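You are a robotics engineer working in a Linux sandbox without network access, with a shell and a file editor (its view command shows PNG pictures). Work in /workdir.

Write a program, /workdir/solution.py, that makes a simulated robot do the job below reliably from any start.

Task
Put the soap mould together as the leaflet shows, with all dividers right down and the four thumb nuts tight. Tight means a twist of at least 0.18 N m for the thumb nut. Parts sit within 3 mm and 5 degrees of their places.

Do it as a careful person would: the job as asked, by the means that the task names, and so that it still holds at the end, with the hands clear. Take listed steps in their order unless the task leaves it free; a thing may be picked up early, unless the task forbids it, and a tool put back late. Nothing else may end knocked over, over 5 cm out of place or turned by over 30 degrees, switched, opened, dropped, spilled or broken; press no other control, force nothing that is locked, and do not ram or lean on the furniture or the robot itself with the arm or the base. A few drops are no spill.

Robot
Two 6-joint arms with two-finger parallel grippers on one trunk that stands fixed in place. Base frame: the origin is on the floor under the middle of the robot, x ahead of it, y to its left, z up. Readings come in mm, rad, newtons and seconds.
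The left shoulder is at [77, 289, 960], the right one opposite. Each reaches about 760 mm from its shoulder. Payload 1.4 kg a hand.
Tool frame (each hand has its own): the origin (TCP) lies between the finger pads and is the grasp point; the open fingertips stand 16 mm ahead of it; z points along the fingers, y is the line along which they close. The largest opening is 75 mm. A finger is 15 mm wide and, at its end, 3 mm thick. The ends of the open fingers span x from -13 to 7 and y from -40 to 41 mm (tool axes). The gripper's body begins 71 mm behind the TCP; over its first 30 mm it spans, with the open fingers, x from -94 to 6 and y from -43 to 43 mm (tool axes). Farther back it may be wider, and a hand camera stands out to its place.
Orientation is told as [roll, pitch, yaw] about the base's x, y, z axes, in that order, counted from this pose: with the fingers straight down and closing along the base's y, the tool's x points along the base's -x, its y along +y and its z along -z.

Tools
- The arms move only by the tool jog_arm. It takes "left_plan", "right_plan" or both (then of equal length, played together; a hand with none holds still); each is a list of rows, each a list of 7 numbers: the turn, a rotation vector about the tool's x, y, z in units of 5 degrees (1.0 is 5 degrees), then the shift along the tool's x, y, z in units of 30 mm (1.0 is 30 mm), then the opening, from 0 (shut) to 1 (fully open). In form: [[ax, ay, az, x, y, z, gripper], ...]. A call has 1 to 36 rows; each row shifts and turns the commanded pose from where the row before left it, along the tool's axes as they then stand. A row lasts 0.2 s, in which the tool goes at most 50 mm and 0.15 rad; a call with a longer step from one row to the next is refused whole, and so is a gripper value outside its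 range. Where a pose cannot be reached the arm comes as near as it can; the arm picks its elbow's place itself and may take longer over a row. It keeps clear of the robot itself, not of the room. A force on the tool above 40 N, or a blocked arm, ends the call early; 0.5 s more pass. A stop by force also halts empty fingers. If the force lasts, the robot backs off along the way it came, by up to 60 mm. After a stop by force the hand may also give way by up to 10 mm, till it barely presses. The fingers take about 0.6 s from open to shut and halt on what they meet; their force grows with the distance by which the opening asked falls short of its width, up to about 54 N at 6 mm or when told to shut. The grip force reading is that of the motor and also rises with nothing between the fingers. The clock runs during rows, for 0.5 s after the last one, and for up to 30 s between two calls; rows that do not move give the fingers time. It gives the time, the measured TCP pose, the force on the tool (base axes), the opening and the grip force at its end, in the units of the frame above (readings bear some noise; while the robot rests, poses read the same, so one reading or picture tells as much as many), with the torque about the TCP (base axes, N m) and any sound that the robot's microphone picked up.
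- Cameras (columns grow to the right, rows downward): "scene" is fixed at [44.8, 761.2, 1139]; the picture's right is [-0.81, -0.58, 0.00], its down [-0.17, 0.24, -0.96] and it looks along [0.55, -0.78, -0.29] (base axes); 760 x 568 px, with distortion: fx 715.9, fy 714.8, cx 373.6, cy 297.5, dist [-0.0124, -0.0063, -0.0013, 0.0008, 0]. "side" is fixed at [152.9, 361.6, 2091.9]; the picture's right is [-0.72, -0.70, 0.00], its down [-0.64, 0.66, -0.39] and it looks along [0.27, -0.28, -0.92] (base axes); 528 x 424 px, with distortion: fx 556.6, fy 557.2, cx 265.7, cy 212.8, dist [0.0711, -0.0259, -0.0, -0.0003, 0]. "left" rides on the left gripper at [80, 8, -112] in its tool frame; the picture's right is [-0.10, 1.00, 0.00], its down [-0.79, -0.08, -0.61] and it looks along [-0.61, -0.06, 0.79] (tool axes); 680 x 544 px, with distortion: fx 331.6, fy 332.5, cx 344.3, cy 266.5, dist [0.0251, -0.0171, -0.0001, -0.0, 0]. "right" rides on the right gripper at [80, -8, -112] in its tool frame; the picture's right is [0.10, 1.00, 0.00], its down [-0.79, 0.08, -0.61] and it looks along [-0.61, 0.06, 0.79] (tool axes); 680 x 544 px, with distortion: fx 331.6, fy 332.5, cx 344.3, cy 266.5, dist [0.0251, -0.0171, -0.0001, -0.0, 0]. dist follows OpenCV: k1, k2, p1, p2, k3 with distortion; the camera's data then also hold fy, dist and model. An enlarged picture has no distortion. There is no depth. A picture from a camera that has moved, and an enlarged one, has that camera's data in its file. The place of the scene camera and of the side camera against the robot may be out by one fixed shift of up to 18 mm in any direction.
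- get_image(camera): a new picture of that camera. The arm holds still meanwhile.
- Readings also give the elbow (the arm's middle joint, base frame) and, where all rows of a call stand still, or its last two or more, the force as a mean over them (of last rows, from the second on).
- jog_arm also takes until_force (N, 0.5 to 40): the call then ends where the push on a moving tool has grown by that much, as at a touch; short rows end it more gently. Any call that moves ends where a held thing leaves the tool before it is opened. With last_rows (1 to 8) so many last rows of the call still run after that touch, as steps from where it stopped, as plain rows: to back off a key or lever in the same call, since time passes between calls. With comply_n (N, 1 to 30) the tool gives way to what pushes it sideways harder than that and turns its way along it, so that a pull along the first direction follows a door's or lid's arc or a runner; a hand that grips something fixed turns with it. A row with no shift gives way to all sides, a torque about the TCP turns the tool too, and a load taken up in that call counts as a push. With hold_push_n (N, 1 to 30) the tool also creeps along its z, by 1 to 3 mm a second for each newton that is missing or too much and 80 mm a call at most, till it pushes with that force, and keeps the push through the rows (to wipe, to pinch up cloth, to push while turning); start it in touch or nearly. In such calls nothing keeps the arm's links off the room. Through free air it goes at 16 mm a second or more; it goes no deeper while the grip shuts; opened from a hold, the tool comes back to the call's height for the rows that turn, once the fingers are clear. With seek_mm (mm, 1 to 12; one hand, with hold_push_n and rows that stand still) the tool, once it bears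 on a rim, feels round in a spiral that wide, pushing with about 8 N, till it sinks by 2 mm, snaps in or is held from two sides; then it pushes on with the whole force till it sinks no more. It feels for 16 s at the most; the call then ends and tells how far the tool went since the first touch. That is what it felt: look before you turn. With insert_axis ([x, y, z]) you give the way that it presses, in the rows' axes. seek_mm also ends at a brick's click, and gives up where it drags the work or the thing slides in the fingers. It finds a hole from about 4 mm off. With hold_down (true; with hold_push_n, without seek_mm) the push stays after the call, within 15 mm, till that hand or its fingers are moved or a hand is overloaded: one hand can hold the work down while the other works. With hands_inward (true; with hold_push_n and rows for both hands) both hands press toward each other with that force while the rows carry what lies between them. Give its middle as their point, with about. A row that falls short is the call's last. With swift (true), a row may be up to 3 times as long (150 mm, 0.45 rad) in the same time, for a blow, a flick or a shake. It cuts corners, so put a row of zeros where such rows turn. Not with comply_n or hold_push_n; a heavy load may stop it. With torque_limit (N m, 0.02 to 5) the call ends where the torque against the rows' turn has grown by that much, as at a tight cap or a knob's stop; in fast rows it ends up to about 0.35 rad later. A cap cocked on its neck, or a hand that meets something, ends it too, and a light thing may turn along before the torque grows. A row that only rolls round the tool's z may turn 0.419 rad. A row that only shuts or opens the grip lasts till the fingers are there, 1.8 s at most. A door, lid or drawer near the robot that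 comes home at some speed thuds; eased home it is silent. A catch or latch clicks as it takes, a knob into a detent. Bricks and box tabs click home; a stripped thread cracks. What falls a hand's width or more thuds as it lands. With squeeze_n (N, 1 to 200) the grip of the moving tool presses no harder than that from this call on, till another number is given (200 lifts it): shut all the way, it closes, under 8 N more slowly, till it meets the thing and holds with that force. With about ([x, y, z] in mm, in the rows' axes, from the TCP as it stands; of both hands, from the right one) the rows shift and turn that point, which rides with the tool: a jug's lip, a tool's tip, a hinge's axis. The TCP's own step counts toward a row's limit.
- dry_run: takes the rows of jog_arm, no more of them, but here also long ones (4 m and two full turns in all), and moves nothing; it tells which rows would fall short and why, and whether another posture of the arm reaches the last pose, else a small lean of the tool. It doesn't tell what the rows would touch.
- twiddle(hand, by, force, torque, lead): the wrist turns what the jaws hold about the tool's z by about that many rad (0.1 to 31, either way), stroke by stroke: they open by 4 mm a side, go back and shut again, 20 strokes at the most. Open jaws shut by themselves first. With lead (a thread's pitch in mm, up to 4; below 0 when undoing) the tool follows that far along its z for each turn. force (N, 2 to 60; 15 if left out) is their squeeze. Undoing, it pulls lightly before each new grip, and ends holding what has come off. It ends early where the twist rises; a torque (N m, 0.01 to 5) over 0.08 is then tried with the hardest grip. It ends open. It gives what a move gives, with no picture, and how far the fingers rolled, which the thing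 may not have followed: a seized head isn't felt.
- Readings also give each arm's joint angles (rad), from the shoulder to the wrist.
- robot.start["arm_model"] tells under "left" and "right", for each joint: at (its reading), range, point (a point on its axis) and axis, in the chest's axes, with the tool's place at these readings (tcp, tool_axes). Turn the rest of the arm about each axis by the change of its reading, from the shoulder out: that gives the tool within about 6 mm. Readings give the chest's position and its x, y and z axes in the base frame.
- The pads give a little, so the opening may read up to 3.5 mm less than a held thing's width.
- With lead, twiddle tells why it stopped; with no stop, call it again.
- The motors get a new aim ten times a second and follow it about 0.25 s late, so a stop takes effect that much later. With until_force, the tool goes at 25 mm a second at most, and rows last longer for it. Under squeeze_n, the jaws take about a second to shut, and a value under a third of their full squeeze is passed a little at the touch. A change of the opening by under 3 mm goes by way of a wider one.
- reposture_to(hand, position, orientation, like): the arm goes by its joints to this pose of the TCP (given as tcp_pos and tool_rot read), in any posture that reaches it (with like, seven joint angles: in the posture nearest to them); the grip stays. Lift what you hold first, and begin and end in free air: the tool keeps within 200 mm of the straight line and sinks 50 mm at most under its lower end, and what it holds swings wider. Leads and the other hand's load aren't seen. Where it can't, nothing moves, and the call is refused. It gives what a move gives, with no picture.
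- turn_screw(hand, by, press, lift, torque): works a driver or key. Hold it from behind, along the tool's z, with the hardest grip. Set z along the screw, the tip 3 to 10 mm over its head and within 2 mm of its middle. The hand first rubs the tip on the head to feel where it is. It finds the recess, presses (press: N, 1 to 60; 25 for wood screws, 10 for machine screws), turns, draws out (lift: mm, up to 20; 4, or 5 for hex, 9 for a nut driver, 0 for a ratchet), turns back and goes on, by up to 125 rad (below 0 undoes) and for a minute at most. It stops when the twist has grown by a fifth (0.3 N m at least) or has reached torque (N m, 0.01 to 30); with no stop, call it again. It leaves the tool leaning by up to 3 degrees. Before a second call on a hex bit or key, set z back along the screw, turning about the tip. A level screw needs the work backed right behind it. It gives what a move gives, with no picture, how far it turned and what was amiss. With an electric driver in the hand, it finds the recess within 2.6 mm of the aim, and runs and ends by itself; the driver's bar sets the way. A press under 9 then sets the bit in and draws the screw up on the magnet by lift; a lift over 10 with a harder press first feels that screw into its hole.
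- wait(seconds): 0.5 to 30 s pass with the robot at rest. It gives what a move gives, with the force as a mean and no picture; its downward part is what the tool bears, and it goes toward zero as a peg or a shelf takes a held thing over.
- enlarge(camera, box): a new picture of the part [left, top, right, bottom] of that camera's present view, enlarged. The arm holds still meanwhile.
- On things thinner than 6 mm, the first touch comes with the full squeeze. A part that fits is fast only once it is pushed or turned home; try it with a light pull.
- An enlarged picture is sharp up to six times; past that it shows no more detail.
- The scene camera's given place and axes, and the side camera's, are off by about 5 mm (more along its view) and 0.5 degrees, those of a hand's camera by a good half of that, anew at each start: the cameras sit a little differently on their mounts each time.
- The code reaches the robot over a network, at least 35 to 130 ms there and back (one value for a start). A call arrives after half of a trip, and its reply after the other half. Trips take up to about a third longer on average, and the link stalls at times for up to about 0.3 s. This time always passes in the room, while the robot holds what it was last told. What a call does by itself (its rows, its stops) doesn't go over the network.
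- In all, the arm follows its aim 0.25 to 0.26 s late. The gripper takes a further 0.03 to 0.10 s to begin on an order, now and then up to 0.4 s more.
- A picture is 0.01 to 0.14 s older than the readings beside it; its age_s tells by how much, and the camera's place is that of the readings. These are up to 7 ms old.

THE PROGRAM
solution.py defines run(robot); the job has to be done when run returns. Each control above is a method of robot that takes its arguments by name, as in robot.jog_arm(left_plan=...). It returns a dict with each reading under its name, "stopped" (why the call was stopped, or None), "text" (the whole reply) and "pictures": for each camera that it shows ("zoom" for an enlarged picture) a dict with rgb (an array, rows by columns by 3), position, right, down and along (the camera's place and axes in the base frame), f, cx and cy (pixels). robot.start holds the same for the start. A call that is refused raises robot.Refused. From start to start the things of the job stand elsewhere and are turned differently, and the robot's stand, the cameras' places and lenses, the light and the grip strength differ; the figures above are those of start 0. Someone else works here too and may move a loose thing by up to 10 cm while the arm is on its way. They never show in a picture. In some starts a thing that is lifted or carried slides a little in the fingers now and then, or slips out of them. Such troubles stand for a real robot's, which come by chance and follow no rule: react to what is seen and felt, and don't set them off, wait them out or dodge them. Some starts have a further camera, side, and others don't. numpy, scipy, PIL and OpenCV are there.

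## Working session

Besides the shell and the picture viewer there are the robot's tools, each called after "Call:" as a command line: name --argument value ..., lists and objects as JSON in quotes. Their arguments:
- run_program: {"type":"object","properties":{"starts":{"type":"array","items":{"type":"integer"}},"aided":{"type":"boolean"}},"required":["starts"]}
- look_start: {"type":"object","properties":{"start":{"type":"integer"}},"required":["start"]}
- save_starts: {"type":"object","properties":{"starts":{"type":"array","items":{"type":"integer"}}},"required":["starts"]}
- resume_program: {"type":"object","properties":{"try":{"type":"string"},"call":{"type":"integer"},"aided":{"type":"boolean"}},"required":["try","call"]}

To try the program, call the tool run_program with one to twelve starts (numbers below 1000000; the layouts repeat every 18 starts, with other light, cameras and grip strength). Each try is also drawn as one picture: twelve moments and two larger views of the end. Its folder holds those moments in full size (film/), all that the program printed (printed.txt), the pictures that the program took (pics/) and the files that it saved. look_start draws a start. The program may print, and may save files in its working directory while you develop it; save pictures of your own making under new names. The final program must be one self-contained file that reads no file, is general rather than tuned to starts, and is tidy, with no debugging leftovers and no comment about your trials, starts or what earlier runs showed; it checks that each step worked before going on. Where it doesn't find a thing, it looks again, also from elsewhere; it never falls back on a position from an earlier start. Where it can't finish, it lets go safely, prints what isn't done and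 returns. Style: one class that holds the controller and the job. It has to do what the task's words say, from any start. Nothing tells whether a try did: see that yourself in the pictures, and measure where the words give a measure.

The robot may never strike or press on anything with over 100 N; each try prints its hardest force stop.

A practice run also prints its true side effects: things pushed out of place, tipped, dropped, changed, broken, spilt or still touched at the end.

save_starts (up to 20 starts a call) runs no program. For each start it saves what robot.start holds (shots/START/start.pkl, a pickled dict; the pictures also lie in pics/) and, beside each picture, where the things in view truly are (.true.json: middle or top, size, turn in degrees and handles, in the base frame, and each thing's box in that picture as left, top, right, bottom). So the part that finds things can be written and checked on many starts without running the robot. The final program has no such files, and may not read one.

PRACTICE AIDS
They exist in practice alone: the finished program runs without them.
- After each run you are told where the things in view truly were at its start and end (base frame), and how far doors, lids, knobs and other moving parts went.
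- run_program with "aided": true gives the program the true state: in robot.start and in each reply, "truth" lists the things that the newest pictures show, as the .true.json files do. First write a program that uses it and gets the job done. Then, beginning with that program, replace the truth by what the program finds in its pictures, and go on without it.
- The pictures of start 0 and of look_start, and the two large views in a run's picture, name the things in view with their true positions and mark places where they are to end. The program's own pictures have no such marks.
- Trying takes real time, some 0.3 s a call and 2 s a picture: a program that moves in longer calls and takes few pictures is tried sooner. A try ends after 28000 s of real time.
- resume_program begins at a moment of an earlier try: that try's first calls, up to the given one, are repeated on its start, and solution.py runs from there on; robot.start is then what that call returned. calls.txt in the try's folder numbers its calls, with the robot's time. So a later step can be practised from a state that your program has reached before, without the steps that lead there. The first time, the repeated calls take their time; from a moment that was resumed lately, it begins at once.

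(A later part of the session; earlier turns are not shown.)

```bash
cd /workdir; echo ----; cat tools/base.py; echo ----; cat solution.py | tail -90; ls runs runs/005_start14 runs/005_start14/pics
```

```text
----
import numpy as np, pickle, time, os
from scipy.spatial.transform import Rotation as Rot
R0=np.diag([-1.,1,-1])
def rpy(a): return Rot.from_euler('xyz',a).as_matrix()@R0
def pose(r,h):
    T=np.eye(4); T[:3,:3]=rpy(r[h+'_tool_rot']); T[:3,3]=r[h+'_tcp_pos']; return T
def mk(p,deg):
    T=np.eye(4); T[:3,:3]=rpy(np.radians(deg)); T[:3,3]=p; return T
def rows_to(A,B,g,mm=35,rad=0.12,nmin=1):
    rv=Rot.from_matrix(A[:3,:3].T@B[:3,:3]).as_rotvec(); d=B[:3,3]-A[:3,3]
    n=max(nmin,int(np.ceil(np.linalg.norm(d)/mm)),int(np.ceil(np.linalg.norm(rv)/rad)))
    rows=[];R=A[:3,:3]
    for i in range(n):
        rows.append([*(rv/n/np.radians(5)),*(R.T@d/n/30),g]); R=R@Rot.from_rotvec(rv/n).as_matrix()
    return [[float(x) for x in r] for r in rows]
class Dev:
    def __init__(s,robot):
        s.r=robot; s.last=robot.start; s.cmd={h:pose(robot.start,h) for h in('left','right')}; s.g={'left':1.,'right':1.}; s.log=[]
    def rec(s,kind,r,**k):
        s.log.append(dict(kind=kind,cmd={h:s.cmd[h].copy() for h in s.cmd},r={a:b for a,b in r.items() if a!='pictures'},pics={c:{a:b for a,b in p.items() if a!='rgb'} for c,p in r.get('pictures',{}).items()},**k))
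    def go(s,h,T,g=None,still=0,mm=35,rad=.12,nmin=1,**k):
        if g is not None: s.g[h]=g
        rows=rows_to(s.cmd[h],T,s.g[h],mm,rad,nmin)+[[0,0,0,0,0,0,s.g[h]]]*still
        t=time.time()
        for i in range(0,len(rows),36):
            r=s.r.jog_arm(**{h+'_plan':rows[i:i+36]},**k)
        s.cmd[h]=T.copy(); s.last=r; s.rec('jog',r,hand=h,wall=time.time()-t)
        P=pose(r,h)
        print(h,'cmd',T[:3,3].round(1),'err',(P[:3,3]-T[:3,3]).round(1),np.degrees(Rot.from_matrix(P[:3,:3]@T[:3,:3].T).as_rotvec()).round(2),'F',r[h+'_force'],r['stopped'],list(r.get('pictures',{})),round(time.time()-t,2))
        return r
    def zoom(s,c,box):
        t=time.time(); r=s.r.enlarge(camera=c,box=[int(x) for x in box]); s.rec('zoom',r,cam=c,box=box,wall=time.time()-t); return r
    def img(s,c):
        t=time.time(); r=s.r.get_image(camera=c); s.rec('img',r,cam=c,wall=time.time()-t); return r
    def save(s): pickle.dump(s.log,open('log.pkl','wb'))
SG={'left':1,'right':-1}
J=[0,1,3,4,5,6]
LO=np.array([-2.58,-1.535,.035,-1.535,.035,-2.059]);HI=np.array([3.0,2.059,3.05,1.535,3.106,2.059])
def Rx(a): c,s=np.cos(a),np.sin(a); return np.array([[1,0,0],[0,c,-s],[0,s,c]])
def Ry(a): c,s=np.cos(a),np.sin(a); return np.array([[c,0,s],[0,1,0],[-s,0,c]])
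def Rz(a): c,s=np.cos(a),np.sin(a); return np.array([[c,-s,0],[s,c,0],[0,0,1]])
def fk(h,q):
    s=SG[h];p=q[1]+q[2]+q[3]-np.pi;A=Rz(-s*q[0])
    T=np.eye(4);T[:3,:3]=A@Ry(p)@Rx(s*(q[4]-np.pi/2))@Rz(s*q[5])@R0
    T[:3,3]=[60,300*s,960]+A@([20,0,0]+Ry(q[1])@[0,0,264]+Ry(q[1]+q[2]-np.pi/2)@[245,0,60]+Ry(p)@[0,0,-74])+T[:3,:3]@[44,0,166.3]
    return T
def ik(h,T,reach=510):
    s=SG[h];W=T[:3,3]-T[:3,:3]@[44,0,166.3]-[60,300*s,960];a=np.arctan2(W[1],W[0])
    p,b,c=Rot.from_matrix(Rz(-a)@T[:3,:3]@R0).as_euler('YXZ')
    x=np.hypot(W[0],W[1])-20+74*np.sin(p);z=W[2]+74*np.cos(p);d=np.hypot(x,z);L=np.hypot(245,60)
    if d>reach or d<60: return None
    e=np.arccos((d*d-264**2-L*L)/(2*264*L))
    q2=np.arctan2(x,z)-np.arctan2(L*np.sin(e),264+L*np.cos(e));q3=e+np.arctan2(60,245)
    q=np.array([-s*a,q2,q3,p+np.pi-q2-q3,s*b+np.pi/2,s*c])
    return q if np.all(q>LO) and np.all(q<HI) else None
def goq(d,h,q,g=None,**k):
    "joint-space path"
    if g is not None: d.g[h]=g
    q0=ik(h,d.cmd[h],516); n=1
    while True:
        Ts=[fk(h,q0+(q-q0)*(i+1)/n) for i in range(n)]; rows=[];A=d.cmd[h]
        for B in Ts: rows+=rows_to(A,B,d.g[h],45,.14);A=B
        if len(rows)==n:break
        n+=1
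    rows+=[[0,0,0,0,0,0,d.g[h]]]*k.pop('still',0)
    for i in range(0,len(rows),36): r=d.r.jog_arm(**{h+'_plan':rows[i:i+36]},**k)
    d.cmd[h]=Ts[-1]; d.last=r; d.rec('jog',r,hand=h,qc=q)
    if r['stopped']: print('STOP',r['stopped'])
    return r
def axes(h,q):
    "joint points and axes in base frame"
    s=SG[h];p=q[1]+q[2]+q[3]-np.pi;A=Rz(-s*q[0]);o=np.array([60,300*s,960.])
    p2=o+A@[20,0,0];p3=p2+A@Ry(q[1])@[0,0,264];p4=p3+A@Ry(q[1]+q[2]-np.pi/2)@[245,0,60];p5=p4+A@Ry(p)@[0,0,-74]
    R=A@Ry(p)@Rx(s*(q[4]-np.pi/2))
    return np.array([o,p2,p3,p4,p5,p5]),np.array([[0,0,-s],A[:,1],A[:,1],A[:,1],s*A@Ry(p)[:,0],s*R[:,2]])
def grav(h,q):
    P,A=axes(h,q);T=fk(h,q)
    C=[(P[1]+P[2])/2,(P[2]+P[3])/2,(P[3]+P[4])/2,P[4],tf_(T,[-44,0,-100])];m=[1.47,.98,.47,.4,.9];tau=np.zeros(6)
    for j in range(1,6):
        for k in range(j-1,5): tau[j]+=A[j]@np.cross(C[k]-P[j],[0,0,-9.81*m[k]])/1000
    return tau
def tf_(T,p): return T[:3,:3]@p+T[:3,3]
----
def fk(h,q):
    s=SG[h];p=q[1]+q[2]+q[3]-np.pi;A=Rz(-s*q[0])
    T=np.eye(4);T[:3,:3]=A@Ry(p)@Rx(s*(q[4]-np.pi/2))@Rz(s*q[5])@R0
    T[:3,3]=[60,300*s,960]+A@([20,0,0]+Ry(q[1])@[0,0,264]+Ry(q[1]+q[2]-np.pi/2)@[245,0,60]+Ry(p)@[0,0,-74])+T[:3,:3]@[44,0,166.3]
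    return T
def ik(h,T,reach=510):
    s=SG[h];W=T[:3,3]-T[:3,:3]@[44,0,166.3]-[60,300*s,960];a=np.arctan2(W[1],W[0])
    p,b,c=Rot.from_matrix(Rz(-a)@T[:3,:3]@R0).as_euler('YXZ')
    x=np.hypot(W[0],W[1])-20+74*np.sin(p);z=W[2]+74*np.cos(p);d=np.hypot(x,z);L=np.hypot(245,60)
    if d>reach or d<60: return None
    e=np.arccos((d*d-264**2-L*L)/(2*264*L))
    q2=np.arctan2(x,z)-np.arctan2(L*np.sin(e),264+L*np.cos(e));q3=e+np.arctan2(60,245)
    q=np.array([-s*a,q2,q3,p+np.pi-q2-q3,s*b+np.pi/2,s*c])
    return q if np.all(q>LO) and np.all(q<HI) else None
def goq(d,h,q,g=None,**k):
    "joint-space path"
    if g is not None: d.g[h]=g
    q0=ik(h,d.cmd[h],516); n=1
    while True:
        Ts=[fk(h,q0+(q-q0)*(i+1)/n) for i in range(n)]; rows=[];A=d.cmd[h]
        for B in Ts: rows+=rows_to(A,B,d.g[h],45,.14);A=B
        if len(rows)==n:break
        n+=1
    rows+=[[0,0,0,0,0,0,d.g[h]]]*k.pop('still',0)
    for i in range(0,len(rows),36): r=d.r.jog_arm(**{h+'_plan':rows[i:i+36]},**k)
    d.cmd[h]=Ts[-1]; d.last=r; d.rec('jog',r,hand=h,qc=q)
    if r['stopped']: print('STOP',r['stopped'])
    return r
def axes(h,q):
    "joint points and axes in base frame"
    s=SG[h];p=q[1]+q[2]+q[3]-np.pi;A=Rz(-s*q[0]);o=np.array([60,300*s,960.])
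    p2=o+A@[20,0,0];p3=p2+A@Ry(q[1])@[0,0,264];p4=p3+A@Ry(q[1]+q[2]-np.pi/2)@[245,0,60];p5=p4+A@Ry(p)@[0,0,-74]
    R=A@Ry(p)@Rx(s*(q[4]-np.pi/2))
    return np.array([o,p2,p3,p4,p5,p5]),np.array([[0,0,-s],A[:,1],A[:,1],A[:,1],s*A@Ry(p)[:,0],s*R[:,2]])
def grav(h,q):
    P,A=axes(h,q);T=fk(h,q)
    C=[(P[1]+P[2])/2,(P[2]+P[3])/2,(P[3]+P[4])/2,P[4],tf_(T,[-44,0,-100])];m=[1.47,.98,.47,.4,.9];tau=np.zeros(6)
    for j in range(1,6):
        for k in range(j-1,5): tau[j]+=A[j]@np.cross(C[k]-P[j],[0,0,-9.81*m[k]])/1000
    return tau
def tf_(T,p): return T[:3,:3]@p+T[:3,3]
CAL={'left':([10,-2,9,-24,48,29],[-3,0,2]),'right':([10,3,15,60,43,27],[16,2,-3])}
def run(robot):
    d=Dev(robot)
    MO={}
    for h in SG:
        p=robot.start['pictures'][h];C=np.eye(4);C[:3,:3]=np.array([p['right'],p['down'],p['along']]).T;C[:3,3]=p['position'];MO[h]=np.linalg.inv(pose(robot.start,h))@C
    def true(h):
        T=fk(h,np.array(d.last[h+'_joint angles'])[J]+np.array(CAL[h][0])*1e-3);T[:3,3]+=CAL[h][1];return T
    def goto(h,T,g=None):
        X=T.copy();X[:3,3]-=CAL[h][1];q=ik(h,X)
        if q is None: print('unreachable',h,T[:3,3]);return False
        goq(d,h,q-np.array(CAL[h][0])*1e-3,g=g,still=2);return True
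    def aim(h,p,rpy_,dist,g=0,v=-.45):
        T=mk([0,0,0],rpy_);C=T@MO[h];ray=C[:3,:3]@[0,v,1];ray/=np.linalg.norm(ray);T[:3,3]=np.array(p)-ray*dist-C[:3,3];print(h,T[:3,3]);return goto(h,T,g)
    def zoom(h,p,k):
        Q=tf_(np.linalg.inv(true(h)@MO[h]),p);u=Q[:2]/Q[2]*331.6+[344,266];w=np.array([340,272])/k;u=np.clip(u,w,[680,544]-w);d.zoom(h,[*(u-w),*(u+w)])
    h='right'
    for rp in([0,0,0],[0,-25,10],[0,0,70]):
        if aim(h,[498,-204,786],rp,215):
            zoom(h,[498,-204,775],1.2)
            for y in(-55,55): zoom(h,[498,-204+y,775],3)
    for rp in([0,-15,0],[0,0,50]):
        if aim(h,[404,-30,790],rp,190): zoom(h,[404,-30,790],1.3);zoom(h,[404,-30,790],5);zoom(h,[427,-89,755],6)
    if aim(h,[358,-150,780],[0,-25,0],220): zoom(h,[358,-150,780],2.6)
    if aim(h,[453,-347,751],[0,0,20],210): zoom(h,[453,-347,751],6)
    goto(h,mk([420,60,900],[0,0,45]))
    for g in(1,.5,.16,0):
        goq(d,h,ik(h,d.cmd[h]),g=g,still=5);d.zoom(h,[150,150,550,470])
    goto(h,mk([330,-250,950],[0,0,0]),g=1)
    h='left'
    for rp in([0,0,0],[0,-25,-10],[0,0,-60]):
        if aim(h,[470,386,790],rp,230):
            zoom(h,[470,386,775],1.1)
            for y in(-65,65): zoom(h,[480,386+y,775],2.6)
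    for rp in([0,-15,0],[0,0,-50]):
        if aim(h,[404,212,790],rp,190): zoom(h,[404,212,790],1.3);zoom(h,[404,212,790],5)
    goto(h,mk([420,120,900],[0,0,-45]))
    for g in(1,.5,.16,0):
        goq(d,h,ik(h,d.cmd[h]),g=g,still=5);d.zoom(h,[150,150,550,470])
    goto('left',mk([430,130,850],[0,0,0]),g=.5)
    if aim('right',[450,130,890],[0,0,0],1,g=0) if 0 else 1:
        T=mk([400,-90,900],[0,0,0]);T[:3,:3]=Rz(1.57)@Ry(-.75)@R0
        if goto('right',T,g=0):
            zoom('right',[450,130,890],1.5)
            goto('left',mk([430,130,850],[0,0,-70]));zoom('right',[450,130,890],1.5)
    sc=robot.start['pictures']['scene']
    for rp in([0,0,0],[0,0,-80],[0,0,50]):
        goto('left',mk([420,250,880],rp));Q=np.array([sc['right'],sc['down'],sc['along']])@([420,250,930]-sc['position']);u=Q[:2]/Q[2]*sc['f']+[sc['cx'],sc['cy']];u=np.clip(u,[150,112],[610,456]);d.zoom('scene',[u[0]-150,u[1]-112,u[0]+150,u[1]+112])
    d.save()
runs:
002_start0
003_start0
004_start0
004_start14
004_start6
005_start14

runs/005_start14:
calls.txt
film
film.png
log.pkl
pics
printed.txt
solution.py

runs/005_start14/pics:
000_left.json
000_left.png
000_right.json
000_right.png
000_scene.json
000_scene.png
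000_side.json
000_side.png
002_zoom.json
002_zoom.png
003_zoom.json
003_zoom.png
004_zoom.json
004_zoom.png
007_zoom.json
007_zoom.png
008_zoom.json
008_zoom.png
009_zoom.json
009_zoom.png
011_zoom.json
011_zoom.png
012_zoom.json
012_zoom.png
013_zoom.json
013_zoom.png
016_zoom.json
016_zoom.png
017_zoom.json
017_zoom.png
018_zoom.json
018_zoom.png
020_zoom.json
020_zoom.png
023_zoom.json
023_zoom.png
025_zoom.json
025_zoom.png
027_zoom.json
027_zoom.png
030_zoom.json
030_zoom.png
032_zoom.json
032_zoom.png
036_zoom.json
036_zoom.png
037_zoom.json
037_zoom.png
038_zoom.json
038_zoom.png
040_zoom.json
040_zoom.png
041_zoom.json
041_zoom.png
042_zoom.json
042_zoom.png
045_zoom.json
045_zoom.png
046_zoom.json
046_zoom.png
047_zoom.json
047_zoom.png
049_zoom.json
049_zoom.png
050_zoom.json
050_zoom.png
053_zoom.json
053_zoom.png
054_zoom.json
054_zoom.png
057_zoom.json
057_zoom.png
060_zoom.json
060_zoom.png
062_zoom.json
062_zoom.png
064_zoom.json
064_zoom.png
068_zoom.json
068_zoom.png
071_zoom.json
071_zoom.png
073_zoom.json
073_zoom.png
076_zoom.json
076_zoom.png
078_zoom.json
078_zoom.png
```

```bash
cd /workdir; cat tools/vis0.py; cat tools/mont.py; cat shots/14/pics/000_scene.true.json | head -c 3500
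```

```text
# exploratory vision (geometry + calibration)
import numpy as np, cv2, json, pickle, glob
from types import SimpleNamespace as NS
from scipy.spatial.transform import Rotation as Rot
from base import *
def inv(T):
    X=np.eye(4);X[:3,:3]=T[:3,:3].T;X[:3,3]=-T[:3,:3].T@T[:3,3];return X
def tf(T,P): return P@T[:3,:3].T+T[:3,3]
def nudge(T,d):
    X=T.copy();X[:3,3]+=d[:3];X[:3,:3]=Rot.from_rotvec(d[3:]).as_matrix()@T[:3,:3];return X
def diff(A,B): return np.r_[A[:3,3]-B[:3,3],Rot.from_matrix(A[:3,:3]@B[:3,:3].T).as_rotvec()]
def place(p,yaw=0):
    T=np.eye(4);T[:3,:3]=Rz(yaw);T[:3,3]=p;return T
def load(f):
    j=json.load(open(f[:-4]+'.json')); im=cv2.imread(f)[:,:,::-1].copy()
    K=np.array([[j['f'],0,j['cx']],[0,j.get('fy',j['f']),j['cy']],[0,0,1]]);K2=K.copy();K2[1,1]=K[0,0]
    if 'dist' in j: im=cv2.undistort(im,K,np.array(j['dist'],float),None,K2)
    T=np.eye(4);T[:3,:3]=Rot.from_matrix(np.array([j['right'],j['down'],j['along']]).T).as_matrix();T[:3,3]=j['position']
    return NS(im=im,f=j['f'],c=np.array([j['cx'],j['cy']]),T=T,T0=T.copy(),name=f,mask=None,sm=None)
def proj(v,P):
    Q=tf(inv(v.T),P); return Q[:,:2]/np.maximum(Q[:,2:],1)*v.f+v.c,Q[:,2]
def prism(o,lo,hi,r,M=np.eye(3),at=(0,0,0),tag='',bottom=True):
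    o=np.array(o,float);d=np.roll(o,-1,0)-o;n=np.c_[d[:,1],-d[:,0],0*d[:,0]];n/=np.linalg.norm(n,axis=1)[:,None];E=[];Z=np.array([0,0,1.])
    for i in range(len(o)):
        a,b=o[i],o[i]+d[i]
        E.append(([*a,hi],[*b,hi],n[i],Z))
        if bottom:E.append(([*a,lo],[*b,lo],n[i],-Z))
        if np.cross(n[i-1],n[i])[2]>0 and hi>lo: E.append(([*a,lo],[*a,hi],n[i-1],n[i]))
    return [(M@a+at,M@b+at,M@p,M@q,r,tag) for a,b,p,q in E]
def rect(a,b): return [(-a,-b),(a,-b),(a,b),(-a,b)]
def ngon(r,n,ph=0): return [(r*np.cos(ph+2*np.pi*i/n),r*np.sin(ph+2*np.pi*i/n)) for i in range(n)]
def notched(a,b,notches):
    o=[(-a,-b),(a,-b),(a,b)]
    for x,w,d in sorted(notches,reverse=True): o+=[(x+w/2,b),(x+w/2,b-d),(x-w/2,b-d),(x-w/2,b)]
    return o+[(-a,b)]
def nboxes(a,b,c,notches):
    d=notches[0][2];B=[([-a,-b,-c],[a,b-d,c])];x0=-a
    for x,w,_ in sorted(notches): B.append(([x0,-b,-c],[x-w/2,b,c]));x0=x+w/2
    return B+[([x0,-b,-c],[a,b,c])]
def rod(x,y,lo,hi,r,tag):
    N=np.array([[1,0,0],[0,1,0],[-1,0,0],[0,-1,0.]])
    return [(np.array([x,y,lo])+r*(N[i]+N[i-1]),np.array([x,y,hi])+r*(N[i]+N[i-1]),N[i-1],N[i],r,tag) for i in range(4)]
def ring(x,y,z,r,tag,n=16):
    Z=np.array([0,0,1.]);o=np.array(ngon(r/np.cos(np.pi/n),n))+[x,y]
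    return [(np.array([*o[i-1],z]),np.array([*o[i],z]),Z,Z,0,tag) for i in range(n)]
XZ=np.array([[1,0,0],[0,0,-1],[0,1,0.]])
G=dict(bl=140,bw=100,bt=15,br=1.,shl=110,shw=55,sx=121,sy=83,sr=3,sh=50,el=95,ew=11,eh=20,er=.5,hx=83,hy=0,hr=4,g1=61,g1w=14,g1d=6,g2w=6.5,
 sl=115.5,sw=6,srr=.5,sg=37.5,sgw=6.5,sgd=5,ll=115.5,dw=2.5,dh=28,dr=.5,lg=37.5,lgw=6.5,lgd=28,kl=59,kgw=6.5,kgd=28,nr=13,nh=12,cr=8,nhr=3,
 bol=430,bow=140,pw=5,ph=18,pg=6)
def edges(kind,g):
    g=NS(**g)
    if kind=='base':
        E=prism(rect(g.bl,g.bw),-g.bt,0,g.br,tag='wood')
        Z=np.array([0,0,1.]);E+=[(a,b,Z,Z,0,'sheet') for a,b,*_ in prism(rect(g.shl,g.shw),0,0,0,bottom=False)]
        for a in(-1,1):
            for b in(-1,1):E+=rod(a*g.sx,b*g.sy,1,g.sh-14,g.sr,'stud')
        return E,[([-g.bl,-g.bw,-g.bt],[g.bl,g.bw,0])]
    if kind=='end':
        n=[(-g.g1,g.g1w,g.g1d),(0,g.g2w,g.g1d),(g.g1,g.g1w,g.g1d)]
        return prism(notched(g.el,g.ew,n),-g.eh,g.eh,g.er,tag='end')+ring(-g.hx,g.hy,g.eh,g.hr,'hole')+ring(g.hx,g.hy,g.eh,g.hr,'hole'),nboxes(g.el,g.ew,g.eh,n)
    if kind=='side':
        n=[(-g.sg,g.sgw,g.sgd),(g.sg,g.sgw,g.sgd)]
        return prism(notched(g.sl,g.sw,n),-20,20,g.srr,tag='wood'),nboxes(g.sl,g.sw,20,n)
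    if kind in('long','short'):
        n,a,M=([(-g.lg,g.lgw,g.lgd),(g.lg,g.lgw,g.lgd)],g.ll,XZ) if kind=='long' else ([(0,g.kgw,g.kgd)],g.kl,XZ.T)
        return prism(notched(a,g.dh,n),-g.dw,g.dw,g.dr,M,tag=kind),[np.sort(np.array(b)@M.T,0) for b in nboxes(a,g.dh,g.dw,n)]
    if kind=='nut':
        return prism(ngon(g.nr,10),8.5-g.nh,8.5,0,tag='nut')+ring(0,0,8.5,g.nhr,'hole')+rod(0,0,-8.5,8.5-g.nh,g.cr,'stud'),[([-9,-9,-3.5],[9,9,8.5]),([-11.5,-4,-3.5],[11.5,4,8.5]),([-4,-12,-3.5],[4,12,8.5])]
    if kind=='board':
        return prism(rect(g.bol,g.bow),-6,0,1,tag='board'),[([-g.bol,-g.bow,-6],[g.bol,g.bow,0])]
def shape(kind,g=G,ns=None):
    E,B=edges(kind,g);S=[];cnt=[]
    for k,(a,b,n1,n2,r,tag) in enumerate(E):
        L=np.linalg.norm(b-a);n=ns[k] if ns else int(np.clip(round(L/2.5),1,40));cnt.append(n)
        s=(np.arange(n)+.5)/n; s=.5+(s-.5)*max(.3,1-2/L)
        P=a+s[:,None]*(b-a)-r*(n1+n2)/(1+n1@n2)
        S.append(np.c_[P,np.tile(np.r_[(b-a)/L,n1,n2,r,k],(n,1))])
    S=np.vstack(S);k=S[:,13].astype(int)
    return NS(c=S[:,:3],t=S[:,3:6],n1=S[:,6:9],n2=S[:,9:12],r=S[:,12],k=k,tag=np.array([e[5] for e in E])[k],B=np.array(B,float),ns=cnt,kind=kind)
def contour(sh,eye):
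    V=eye-sh.c;V/=np.linalg.norm(V,axis=1)[:,None];a=(V*sh.n1).sum(1);b=(V*sh.n2).sum(1)
    m=np.cross(sh.t,V);m/=np.linalg.norm(m,axis=1)[:,None]+1e-9;mid=sh.n1+sh.n2;mid/=np.linalg.norm(mid,axis=1)[:,None]
    m*=np.where((m*mid).sum(1)<0,-1,1)[:,None]
    sil=(a>0)!=(b>0);cre=(a>.12)&(b>.12)&(sh.tag!='stud')
    return sh.c+sh.r[:,None]*np.where(sil[:,None],m,mid),m,sil,cre
def hidden(P,eye,bodies,grow=-.3):
    H=np.zeros(len(P),bool)
    for b in bodies:
        I=inv(b.T);p=tf(I,P);d=tf(I,eye[None])-p;d/=np.linalg.norm(d,axis=1)[:,None];d=1/np.where(abs(d)<1e-9,1e-9,d)
        for lo,hi in b.sh.B:
            t1=(lo-grow-p)*d;t2=(hi+grow-p)*d;a=np.minimum(t1,t2).max(1);z=np.maximum(t1,t2).min(1);H|=(a<z)&(z>.5)
    return H
def visible(v,b,bodies):
    eye=v.T[:3,3];P,m,sil,cre=contour(b.sh,tf(inv(b.T),eye[None])[0]);W=tf(b.T,P);uv,z=proj(v,W);h,w=v.im.shape[:2]
    ok=(sil|cre)&(z>20)&(uv[:,0]>4)&(uv[:,0]<w-5)&(uv[:,1]>4)&(uv[:,1]<h-5);i=np.flatnonzero(ok)
    if v.mask is not None: i=i[v.mask[uv[i,1].astype(int),uv[i,0].astype(int)]==0]
    i=i[~hidden(W[i],eye,bodies)]
    t=proj(v,W[i]+.1*b.sh.t[i]@b.T[:3,:3].T)[0]-uv[i];t/=np.linalg.norm(t,axis=1)[:,None]+1e-12
    n=np.c_[t[:,1],-t[:,0]];o=proj(v,W[i]+.1*m[i]@b.T[:3,:3].T)[0]-uv[i];n*=np.where((n*o).sum(1)<0,-1,1)[:,None]
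    return NS(i=i,P=P[i],uv=uv[i],n=n,t=t,sil=sil[i],z=z[i])
def smooth(v):
    if v.sm is None: v.sm=cv2.GaussianBlur(v.im.astype(np.float32),(0,0),.8)
    return v.sm
def profiles(v,s,L):
    o=np.arange(-L-1,L+2,dtype=np.float32);A=0
    for k in(-1.5,0,1.5):
        X=(s.uv+k*s.t)[:,None]+o[None,:,None]*s.n[:,None];A=A+cv2.remap(smooth(v),X.astype(np.float32),None,cv2.INTER_LINEAR,borderMode=cv2.BORDER_REPLICATE)/3
    D=(A[:,2:]-A[:,:-2])/2;lum=D.mean(2,keepdims=True)
    return np.sqrt(lum[...,0]**2+6*((D-lum)**2).sum(2)/3),A
def peaks(g,sig):
    L=(g.shape[1]-1)//2;o=np.arange(-L+1,L);a,b,c=g[:,:-2],g[:,1:-1],g[:,2:]
    sc=np.where((b>=a)&(b>c)&(b>1.2),np.sqrt(b)*np.exp(-.5*(o/sig)**2),0);j=sc.argmax(1);r=np.arange(len(g))
    a,b,c=a[r,j],b[r,j],c[r,j];return o[j]+.5*(a-c)/np.minimum(a-2*b+c,-1e-6),np.where(sc[r,j]>0,b,0)
def measure(v,b,bodies,sig):
    s=visible(v,b,bodies)
    if len(s.i)==0: return None
    g,_=profiles(v,s,int(2.5*sig)+2);s.off,s.g=peaks(g,sig);s.y=((s.uv*s.n).sum(1)+s.off);s.w=np.minimum(1,s.g/8)*np.where(s.sil|(b.sh.r[s.i]==0),1,.4);s.b=b;s.v=v;return s
def solve(views,bodies,sigs,active=None):
    "items have .T, .T0, .sd (6) or sd None for fixed"
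    var=[x for x in views+bodies if x.sd is not None];ix={id(x):6*i for i,x in enumerate(var)}
    for sig in sigs:
        M=[m for v in views for b in (active or bodies) if (m:=measure(v,b,bodies,sig)) is not None]
        for it in range(3):
            H=np.zeros((6*len(var),)*2);g=np.zeros(6*len(var))
            for m in M:
                v,b=m.v,m.b;W=tf(b.T,m.P);Q=tf(inv(v.T),W);uv=Q[:,:2]/Q[:,2:]*v.f+v.c;e=m.y-(uv*m.n).sum(1);m.e=e
                a=(np.c_[m.n,-(m.n*Q[:,:2]).sum(1)/Q[:,2]]*(v.f/Q[:,2:]))@v.T[:3,:3].T
                s=max(.4,sig*.5);w=m.w/(1+(e/s)**2)**2/(2*s)**2;Js=[];I=[]
                for x,sg in((v,-1),(b,1)):
                    if id(x) in ix: Js.append(sg*np.c_[a,np.cross(W-x.T[:3,3],a)]);I+=range(ix[id(x)],ix[id(x)]+6)
                if not I: continue
                Jm=np.hstack(Js);H[np.ix_(I,I)]+=Jm.T@(Jm*w[:,None]);g[I]+=Jm.T@(w*e)
            for x in var:
                k=slice(ix[id(x)],ix[id(x)]+6);H[k,k]+=np.diag(1/x.sd**2);g[k]+=diff(x.T0,x.T)/x.sd**2
            d=np.linalg.solve(H,g)
            for x in var: x.T=nudge(x.T,d[ix[id(x)]:ix[id(x)]+6])
    return M
def draw(v,bodies,sc=1,M=None):
    im=cv2.resize(v.im[:,:,::-1],None,fx=sc,fy=sc,interpolation=cv2.INTER_CUBIC)
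    for b in bodies:
        s=visible(v,b,bodies)
        for p,t,k in zip((s.uv+.5)*sc-.5,s.t,s.sil): cv2.line(im,tuple(((p-1.2*t)*16).astype(int).tolist()),tuple(((p+1.2*t)*16).astype(int).tolist()),(0,255,0) if k else(255,0,255),1,cv2.LINE_AA,4)
    return im
def sheet(ims,cols,out):
    h=max(i.shape[0] for i in ims);w=max(i.shape[1] for i in ims);M=np.zeros((-(-len(ims)//cols)*h,cols*w,3),np.uint8)
    for k,i in enumerate(ims): r,c=divmod(k,cols);M[r*h:r*h+i.shape[0],c*w:c*w+i.shape[1]]=i
    cv2.imwrite(out,M)
KIND={'mould base':'base','mould end':'end','mould side':'side','long divider':'long','short divider':'short','thumb nut':'nut','mould kit board':'board'}
def truth(s):
    th={}
    for f in glob.glob(f'/workdir/shots/{s%18}/pics/*.true.json'):
        for t in json.load(open(f))['things']: th[(t['name'],tuple(t['centre']))]=t
    out=[]
    for k in sorted(th):
        t=th[k]
        if t['name'] not in KIND: continue
        kind=KIND[t['name']];p=np.array(t['centre']);p[2]={'base':761,'board':746}.get(kind,p[2]);T=place(p,np.radians(t['yaw'])+np.pi*(kind in('end','side')))
        out.append(NS(kind=kind,T=T,T0=T.copy(),sh=shape(kind),sd=np.array([.5,.5,.3,.002,.002,.006]) if t['tilt']==0 else np.array([.5,.5,.5,.05,.05,.006]),t=t))
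    return out
def fingermask(v,Ttool,w,grow=6):
    m=np.zeros(v.im.shape[:2],np.uint8);v0=NS(T=v.T0,f=v.f,c=v.c)
    F=np.array([(7,0,16),(7,3,16),(-8,0,16),(-8,3,16),(7,0,-71),(7,30,-71),(7,27,-45),(-94,0,-71),(-94,6,-71.)])
    for s in(-1,1):
        P=F*[1,s,1]+[0,s*w/2,0];cv2.fillConvexPoly(m,cv2.convexHull(proj(v0,tf(Ttool,P))[0].astype(np.int32)),1)
    P=np.array([(x,y,z) for x in(-94,7) for y in(-50,50) for z in(-62,-110)]);cv2.fillConvexPoly(m,cv2.convexHull(proj(v0,tf(Ttool,P))[0].astype(np.int32)),1)
    return cv2.dilate(m,np.ones((2*grow+1,)*2,np.uint8))
def coarse(v,B,deg=8,step=.5,rolls=(-4,-2,0,2,4)):
    sg=max(1.5,v.f*np.radians(step)*.6);I=cv2.GaussianBlur(np.log(v.im.astype(np.float32)+12),(0,0),sg);F=np.dstack([I.mean(2)*.5,2*(I[...,0]-I[...,1]),2*(I[...,2]-I[...,1])])
    gx,gy=cv2.Sobel(F,-1,1,0)*sg/8,cv2.Sobel(F,-1,0,1)*sg/8;S=[(b,visible(v,b,B)) for b in B]
    W=np.vstack([tf(b.T,s.P[s.sil|(b.sh.tag[s.i]=='sheet')]) for b,s in S]);n=np.vstack([s.n[s.sil|(b.sh.tag[s.i]=='sheet')] for b,s in S]);W,n=W[::2],n[::2]
    Q=tf(inv(v.T),W);a=np.radians(np.arange(-deg,deg+.01,step));R=Rot.from_rotvec([(x,y,np.radians(z)) for x in a for y in a for z in rolls]).as_matrix()
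    X=Q@R;uv=(X[...,:2]/X[...,2:]*v.f+v.c).astype(np.float32);rm=lambda A:cv2.remap(A,uv,None,cv2.INTER_NEAREST)
    if v.mask is not None: gx=gx*(v.mask==0)[...,None];gy=gy*(v.mask==0)[...,None]
    sc=np.minimum(np.linalg.norm(rm(gx)*n[:,:1]+rm(gy)*n[:,1:],axis=2),.1).sum(1);v.T=v.T.copy();v.T[:3,:3]=v.T[:3,:3]@R[sc.argmax()]
def runviews(run):
    L=pickle.load(open(run+'/log.pkl','rb'));fs=[f for f in sorted(glob.glob(run+'/pics/*.png')) if '/000_' not in f];V=[]
    for e in L:
        if e['kind']=='jog': last=e
        elif e['kind'] in('img','zoom'):
            v=load(fs.pop(0));v.cam=h=e['cam'];v.e=last;V.append(v)
            if h in SG: v.tool=pose(last['r'],h);v.q=np.array(last['r'][h+'_joint angles'])[J];v.w=last['r'][h+'_gripper_width'];v.mask=fingermask(v,v.tool,v.w,int(6*v.f/331))
    return V
import sys,cv2,numpy as np
out=sys.argv[1]; cols=int(sys.argv[2]); sc=float(sys.argv[3]); fs=sys.argv[4:]
ims=[cv2.imread(f) for f in fs]
ims=[cv2.resize(i,None,fx=sc,fy=sc,interpolation=cv2.INTER_AREA if sc<1 else cv2.INTER_CUBIC) for i in ims]
h=max(i.shape[0] for i in ims); w=max(i.shape[1] for i in ims)
rows=(len(ims)+cols-1)//cols
M=np.zeros((rows*h,cols*w,3),np.uint8)
for k,i in enumerate(ims):
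    r,c=divmod(k,cols); M[r*h:r*h+i.shape[0],c*w:c*w+i.shape[1]]=i
    lab='/'.join(fs[k].split('/')[-3:]).replace('/pics','').replace('.png','')[-28:]
    cv2.putText(M,lab,(c*w+3,r*h+12),0,0.4,(0,255,255),1)
cv2.imwrite(out,M)
{"time_s": 0.0, "things": [{"name": "mould base", "centre": [487.0, 91.0, 779.0], "size": [280.0, 200.0, 65.0], "yaw": -90.0, "tilt": 0, "foot_top_z": [746.0, 811.0], "box": [184, 272, 405, 414]}, {"name": "mould end", "centre": [639.0, -238.0, 764.0], "size": [190.0, 22.0, 40.0], "yaw": 129.0, "tilt": 3, "foot_top_z": [740.0, 788.0], "box": [257, 237, 307, 287]}, {"name": "mould side", "centre": [556.0, 386.0, 766.0], "size": [231.0, 12.0, 40.0], "yaw": -90.0, "tilt": 0, "foot_top_z": [746.0, 786.0], "box": [49, 380, 196, 548]}, {"name": "short divider", "centre": [356.0, 330.0, 774.0], "size": [118.0, 5.0, 56.0], "yaw": -90.0, "tilt": 0, "foot_top_z": [746.0, 802.0], "box": [337, 387, 374, 503]}, {"name": "mould end", "centre": [498.0, -204.0, 766.0], "size": [190.0, 22.0, 40.0], "yaw": -90.0, "tilt": 0, "foot_top_z": [746.0, 786.0], "box": [333, 243, 376, 303]}, {"name": "mould side", "centre": [496.0, 386.0, 766.0], "size": [231.0, 12.0, 40.0], "yaw": -90.0, "tilt": 0, "foot_top_z": [746.0, 786.0], "box": [117, 386, 249, 560]}, {"name": "short divider", "centre": [358.0, -150.0, 774.0], "size": [118.0, 5.0, 56.0], "yaw": -90.0, "tilt": 0, "foot_top_z": [746.0, 802.0], "box": [429, 263, 445, 314]}, {"name": "long divider", "centre": [436.0, 386.0, 774.0], "size": [231.0, 5.0, 56.0], "yaw": -90.0, "tilt": 0, "foot_top_z": [746.0, 802.0], "box": [192, 378, 300, 572]}, {"name": "thumb nut", "centre": [427.0, -89.0, 755.0], "size": [26.0, 25.0, 17.0], "yaw": -9.0, "tilt": 0, "foot_top_z": [746.0, 763.0], "box": [374, 297, 393, 311]}, {"name": "thumb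 nut", "centre": [389.0, -190.0, 755.0], "size": [26.0, 25.0, 17.0], "yaw": 8.0, "tilt": 0, "foot_top_z": [746.0, 763.0], "box": [413, 278, 430, 292]}, {"name": "thumb nut", "centre": [444.0, -229.0, 755.0], "size": [26.0, 25.0, 17.0], "yaw": 35.0, "tilt": 0, "foot_top_z": [746.0, 763.0], "box": [384, 268, 400, 282]}, {"name": "thumb nut", "centre": [453.0, -347.0, 751.0], "size": [26.0, 25.0, 17.0], "yaw": -21.0, "tilt": 42, "foot_top_z": [734.0, 769.0], "box": [395, 250, 410, 261]}, {"name": "mould kit board", "centre": [457.0, 91.0, 752.0], "size": [860.0, 280.0, 24.0], "yaw": -90.0, "tilt": 0, "foot_top_z": [740.0, 764.0], "box": [2, 256, 477, 595]}]}
```

```bash
cd /workdir; P=runs/005_start14/pics; python3 tools/mont.py v/a.png 3 0.75 $P/002_zoom.png $P/003_zoom.png $P/007_zoom.png $P/008_zoom.png $P/011_zoom.png $P/016_zoom.png $P/017_zoom.png $P/018_zoom.png $P/020_zoom.png; python3 tools/mont.py v/b.png 3 0.75 $P/023_zoom.png $P/025_zoom.png $P/027_zoom.png $P/030_zoom.png $P/032_zoom.png $P/036_zoom.png $P/037_zoom.png $P/041_zoom.png $P/045_zoom.png;  python3 tools/mont.py v/c.png 3 0.75 $P/049_zoom.png $P/050_zoom.png $P/057_zoom.png $P/060_zoom.png $P/064_zoom.png $P/068_zoom.png $P/071_zoom.png $P/073_zoom.png $P/076_zoom.png; cat runs/005_start14/calls.txt | head -20
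```

```text
1 2.5 s jog_arm
2 2.6 s enlarge
3 2.7 s enlarge
4 2.9 s enlarge
5 5.7 s jog_arm
6 5.8 s enlarge
7 6.0 s enlarge
8 6.1 s enlarge
9 9.2 s jog_arm
10 9.3 s enlarge
11 9.4 s enlarge
12 9.6 s enlarge
13 12.1 s jog_arm
14 12.2 s enlarge
15 12.3 s enlarge
16 12.5 s enlarge
17 15.1 s jog_arm
18 15.3 s enlarge
19 17.7 s jog_arm
20 17.8 s enlarge
```

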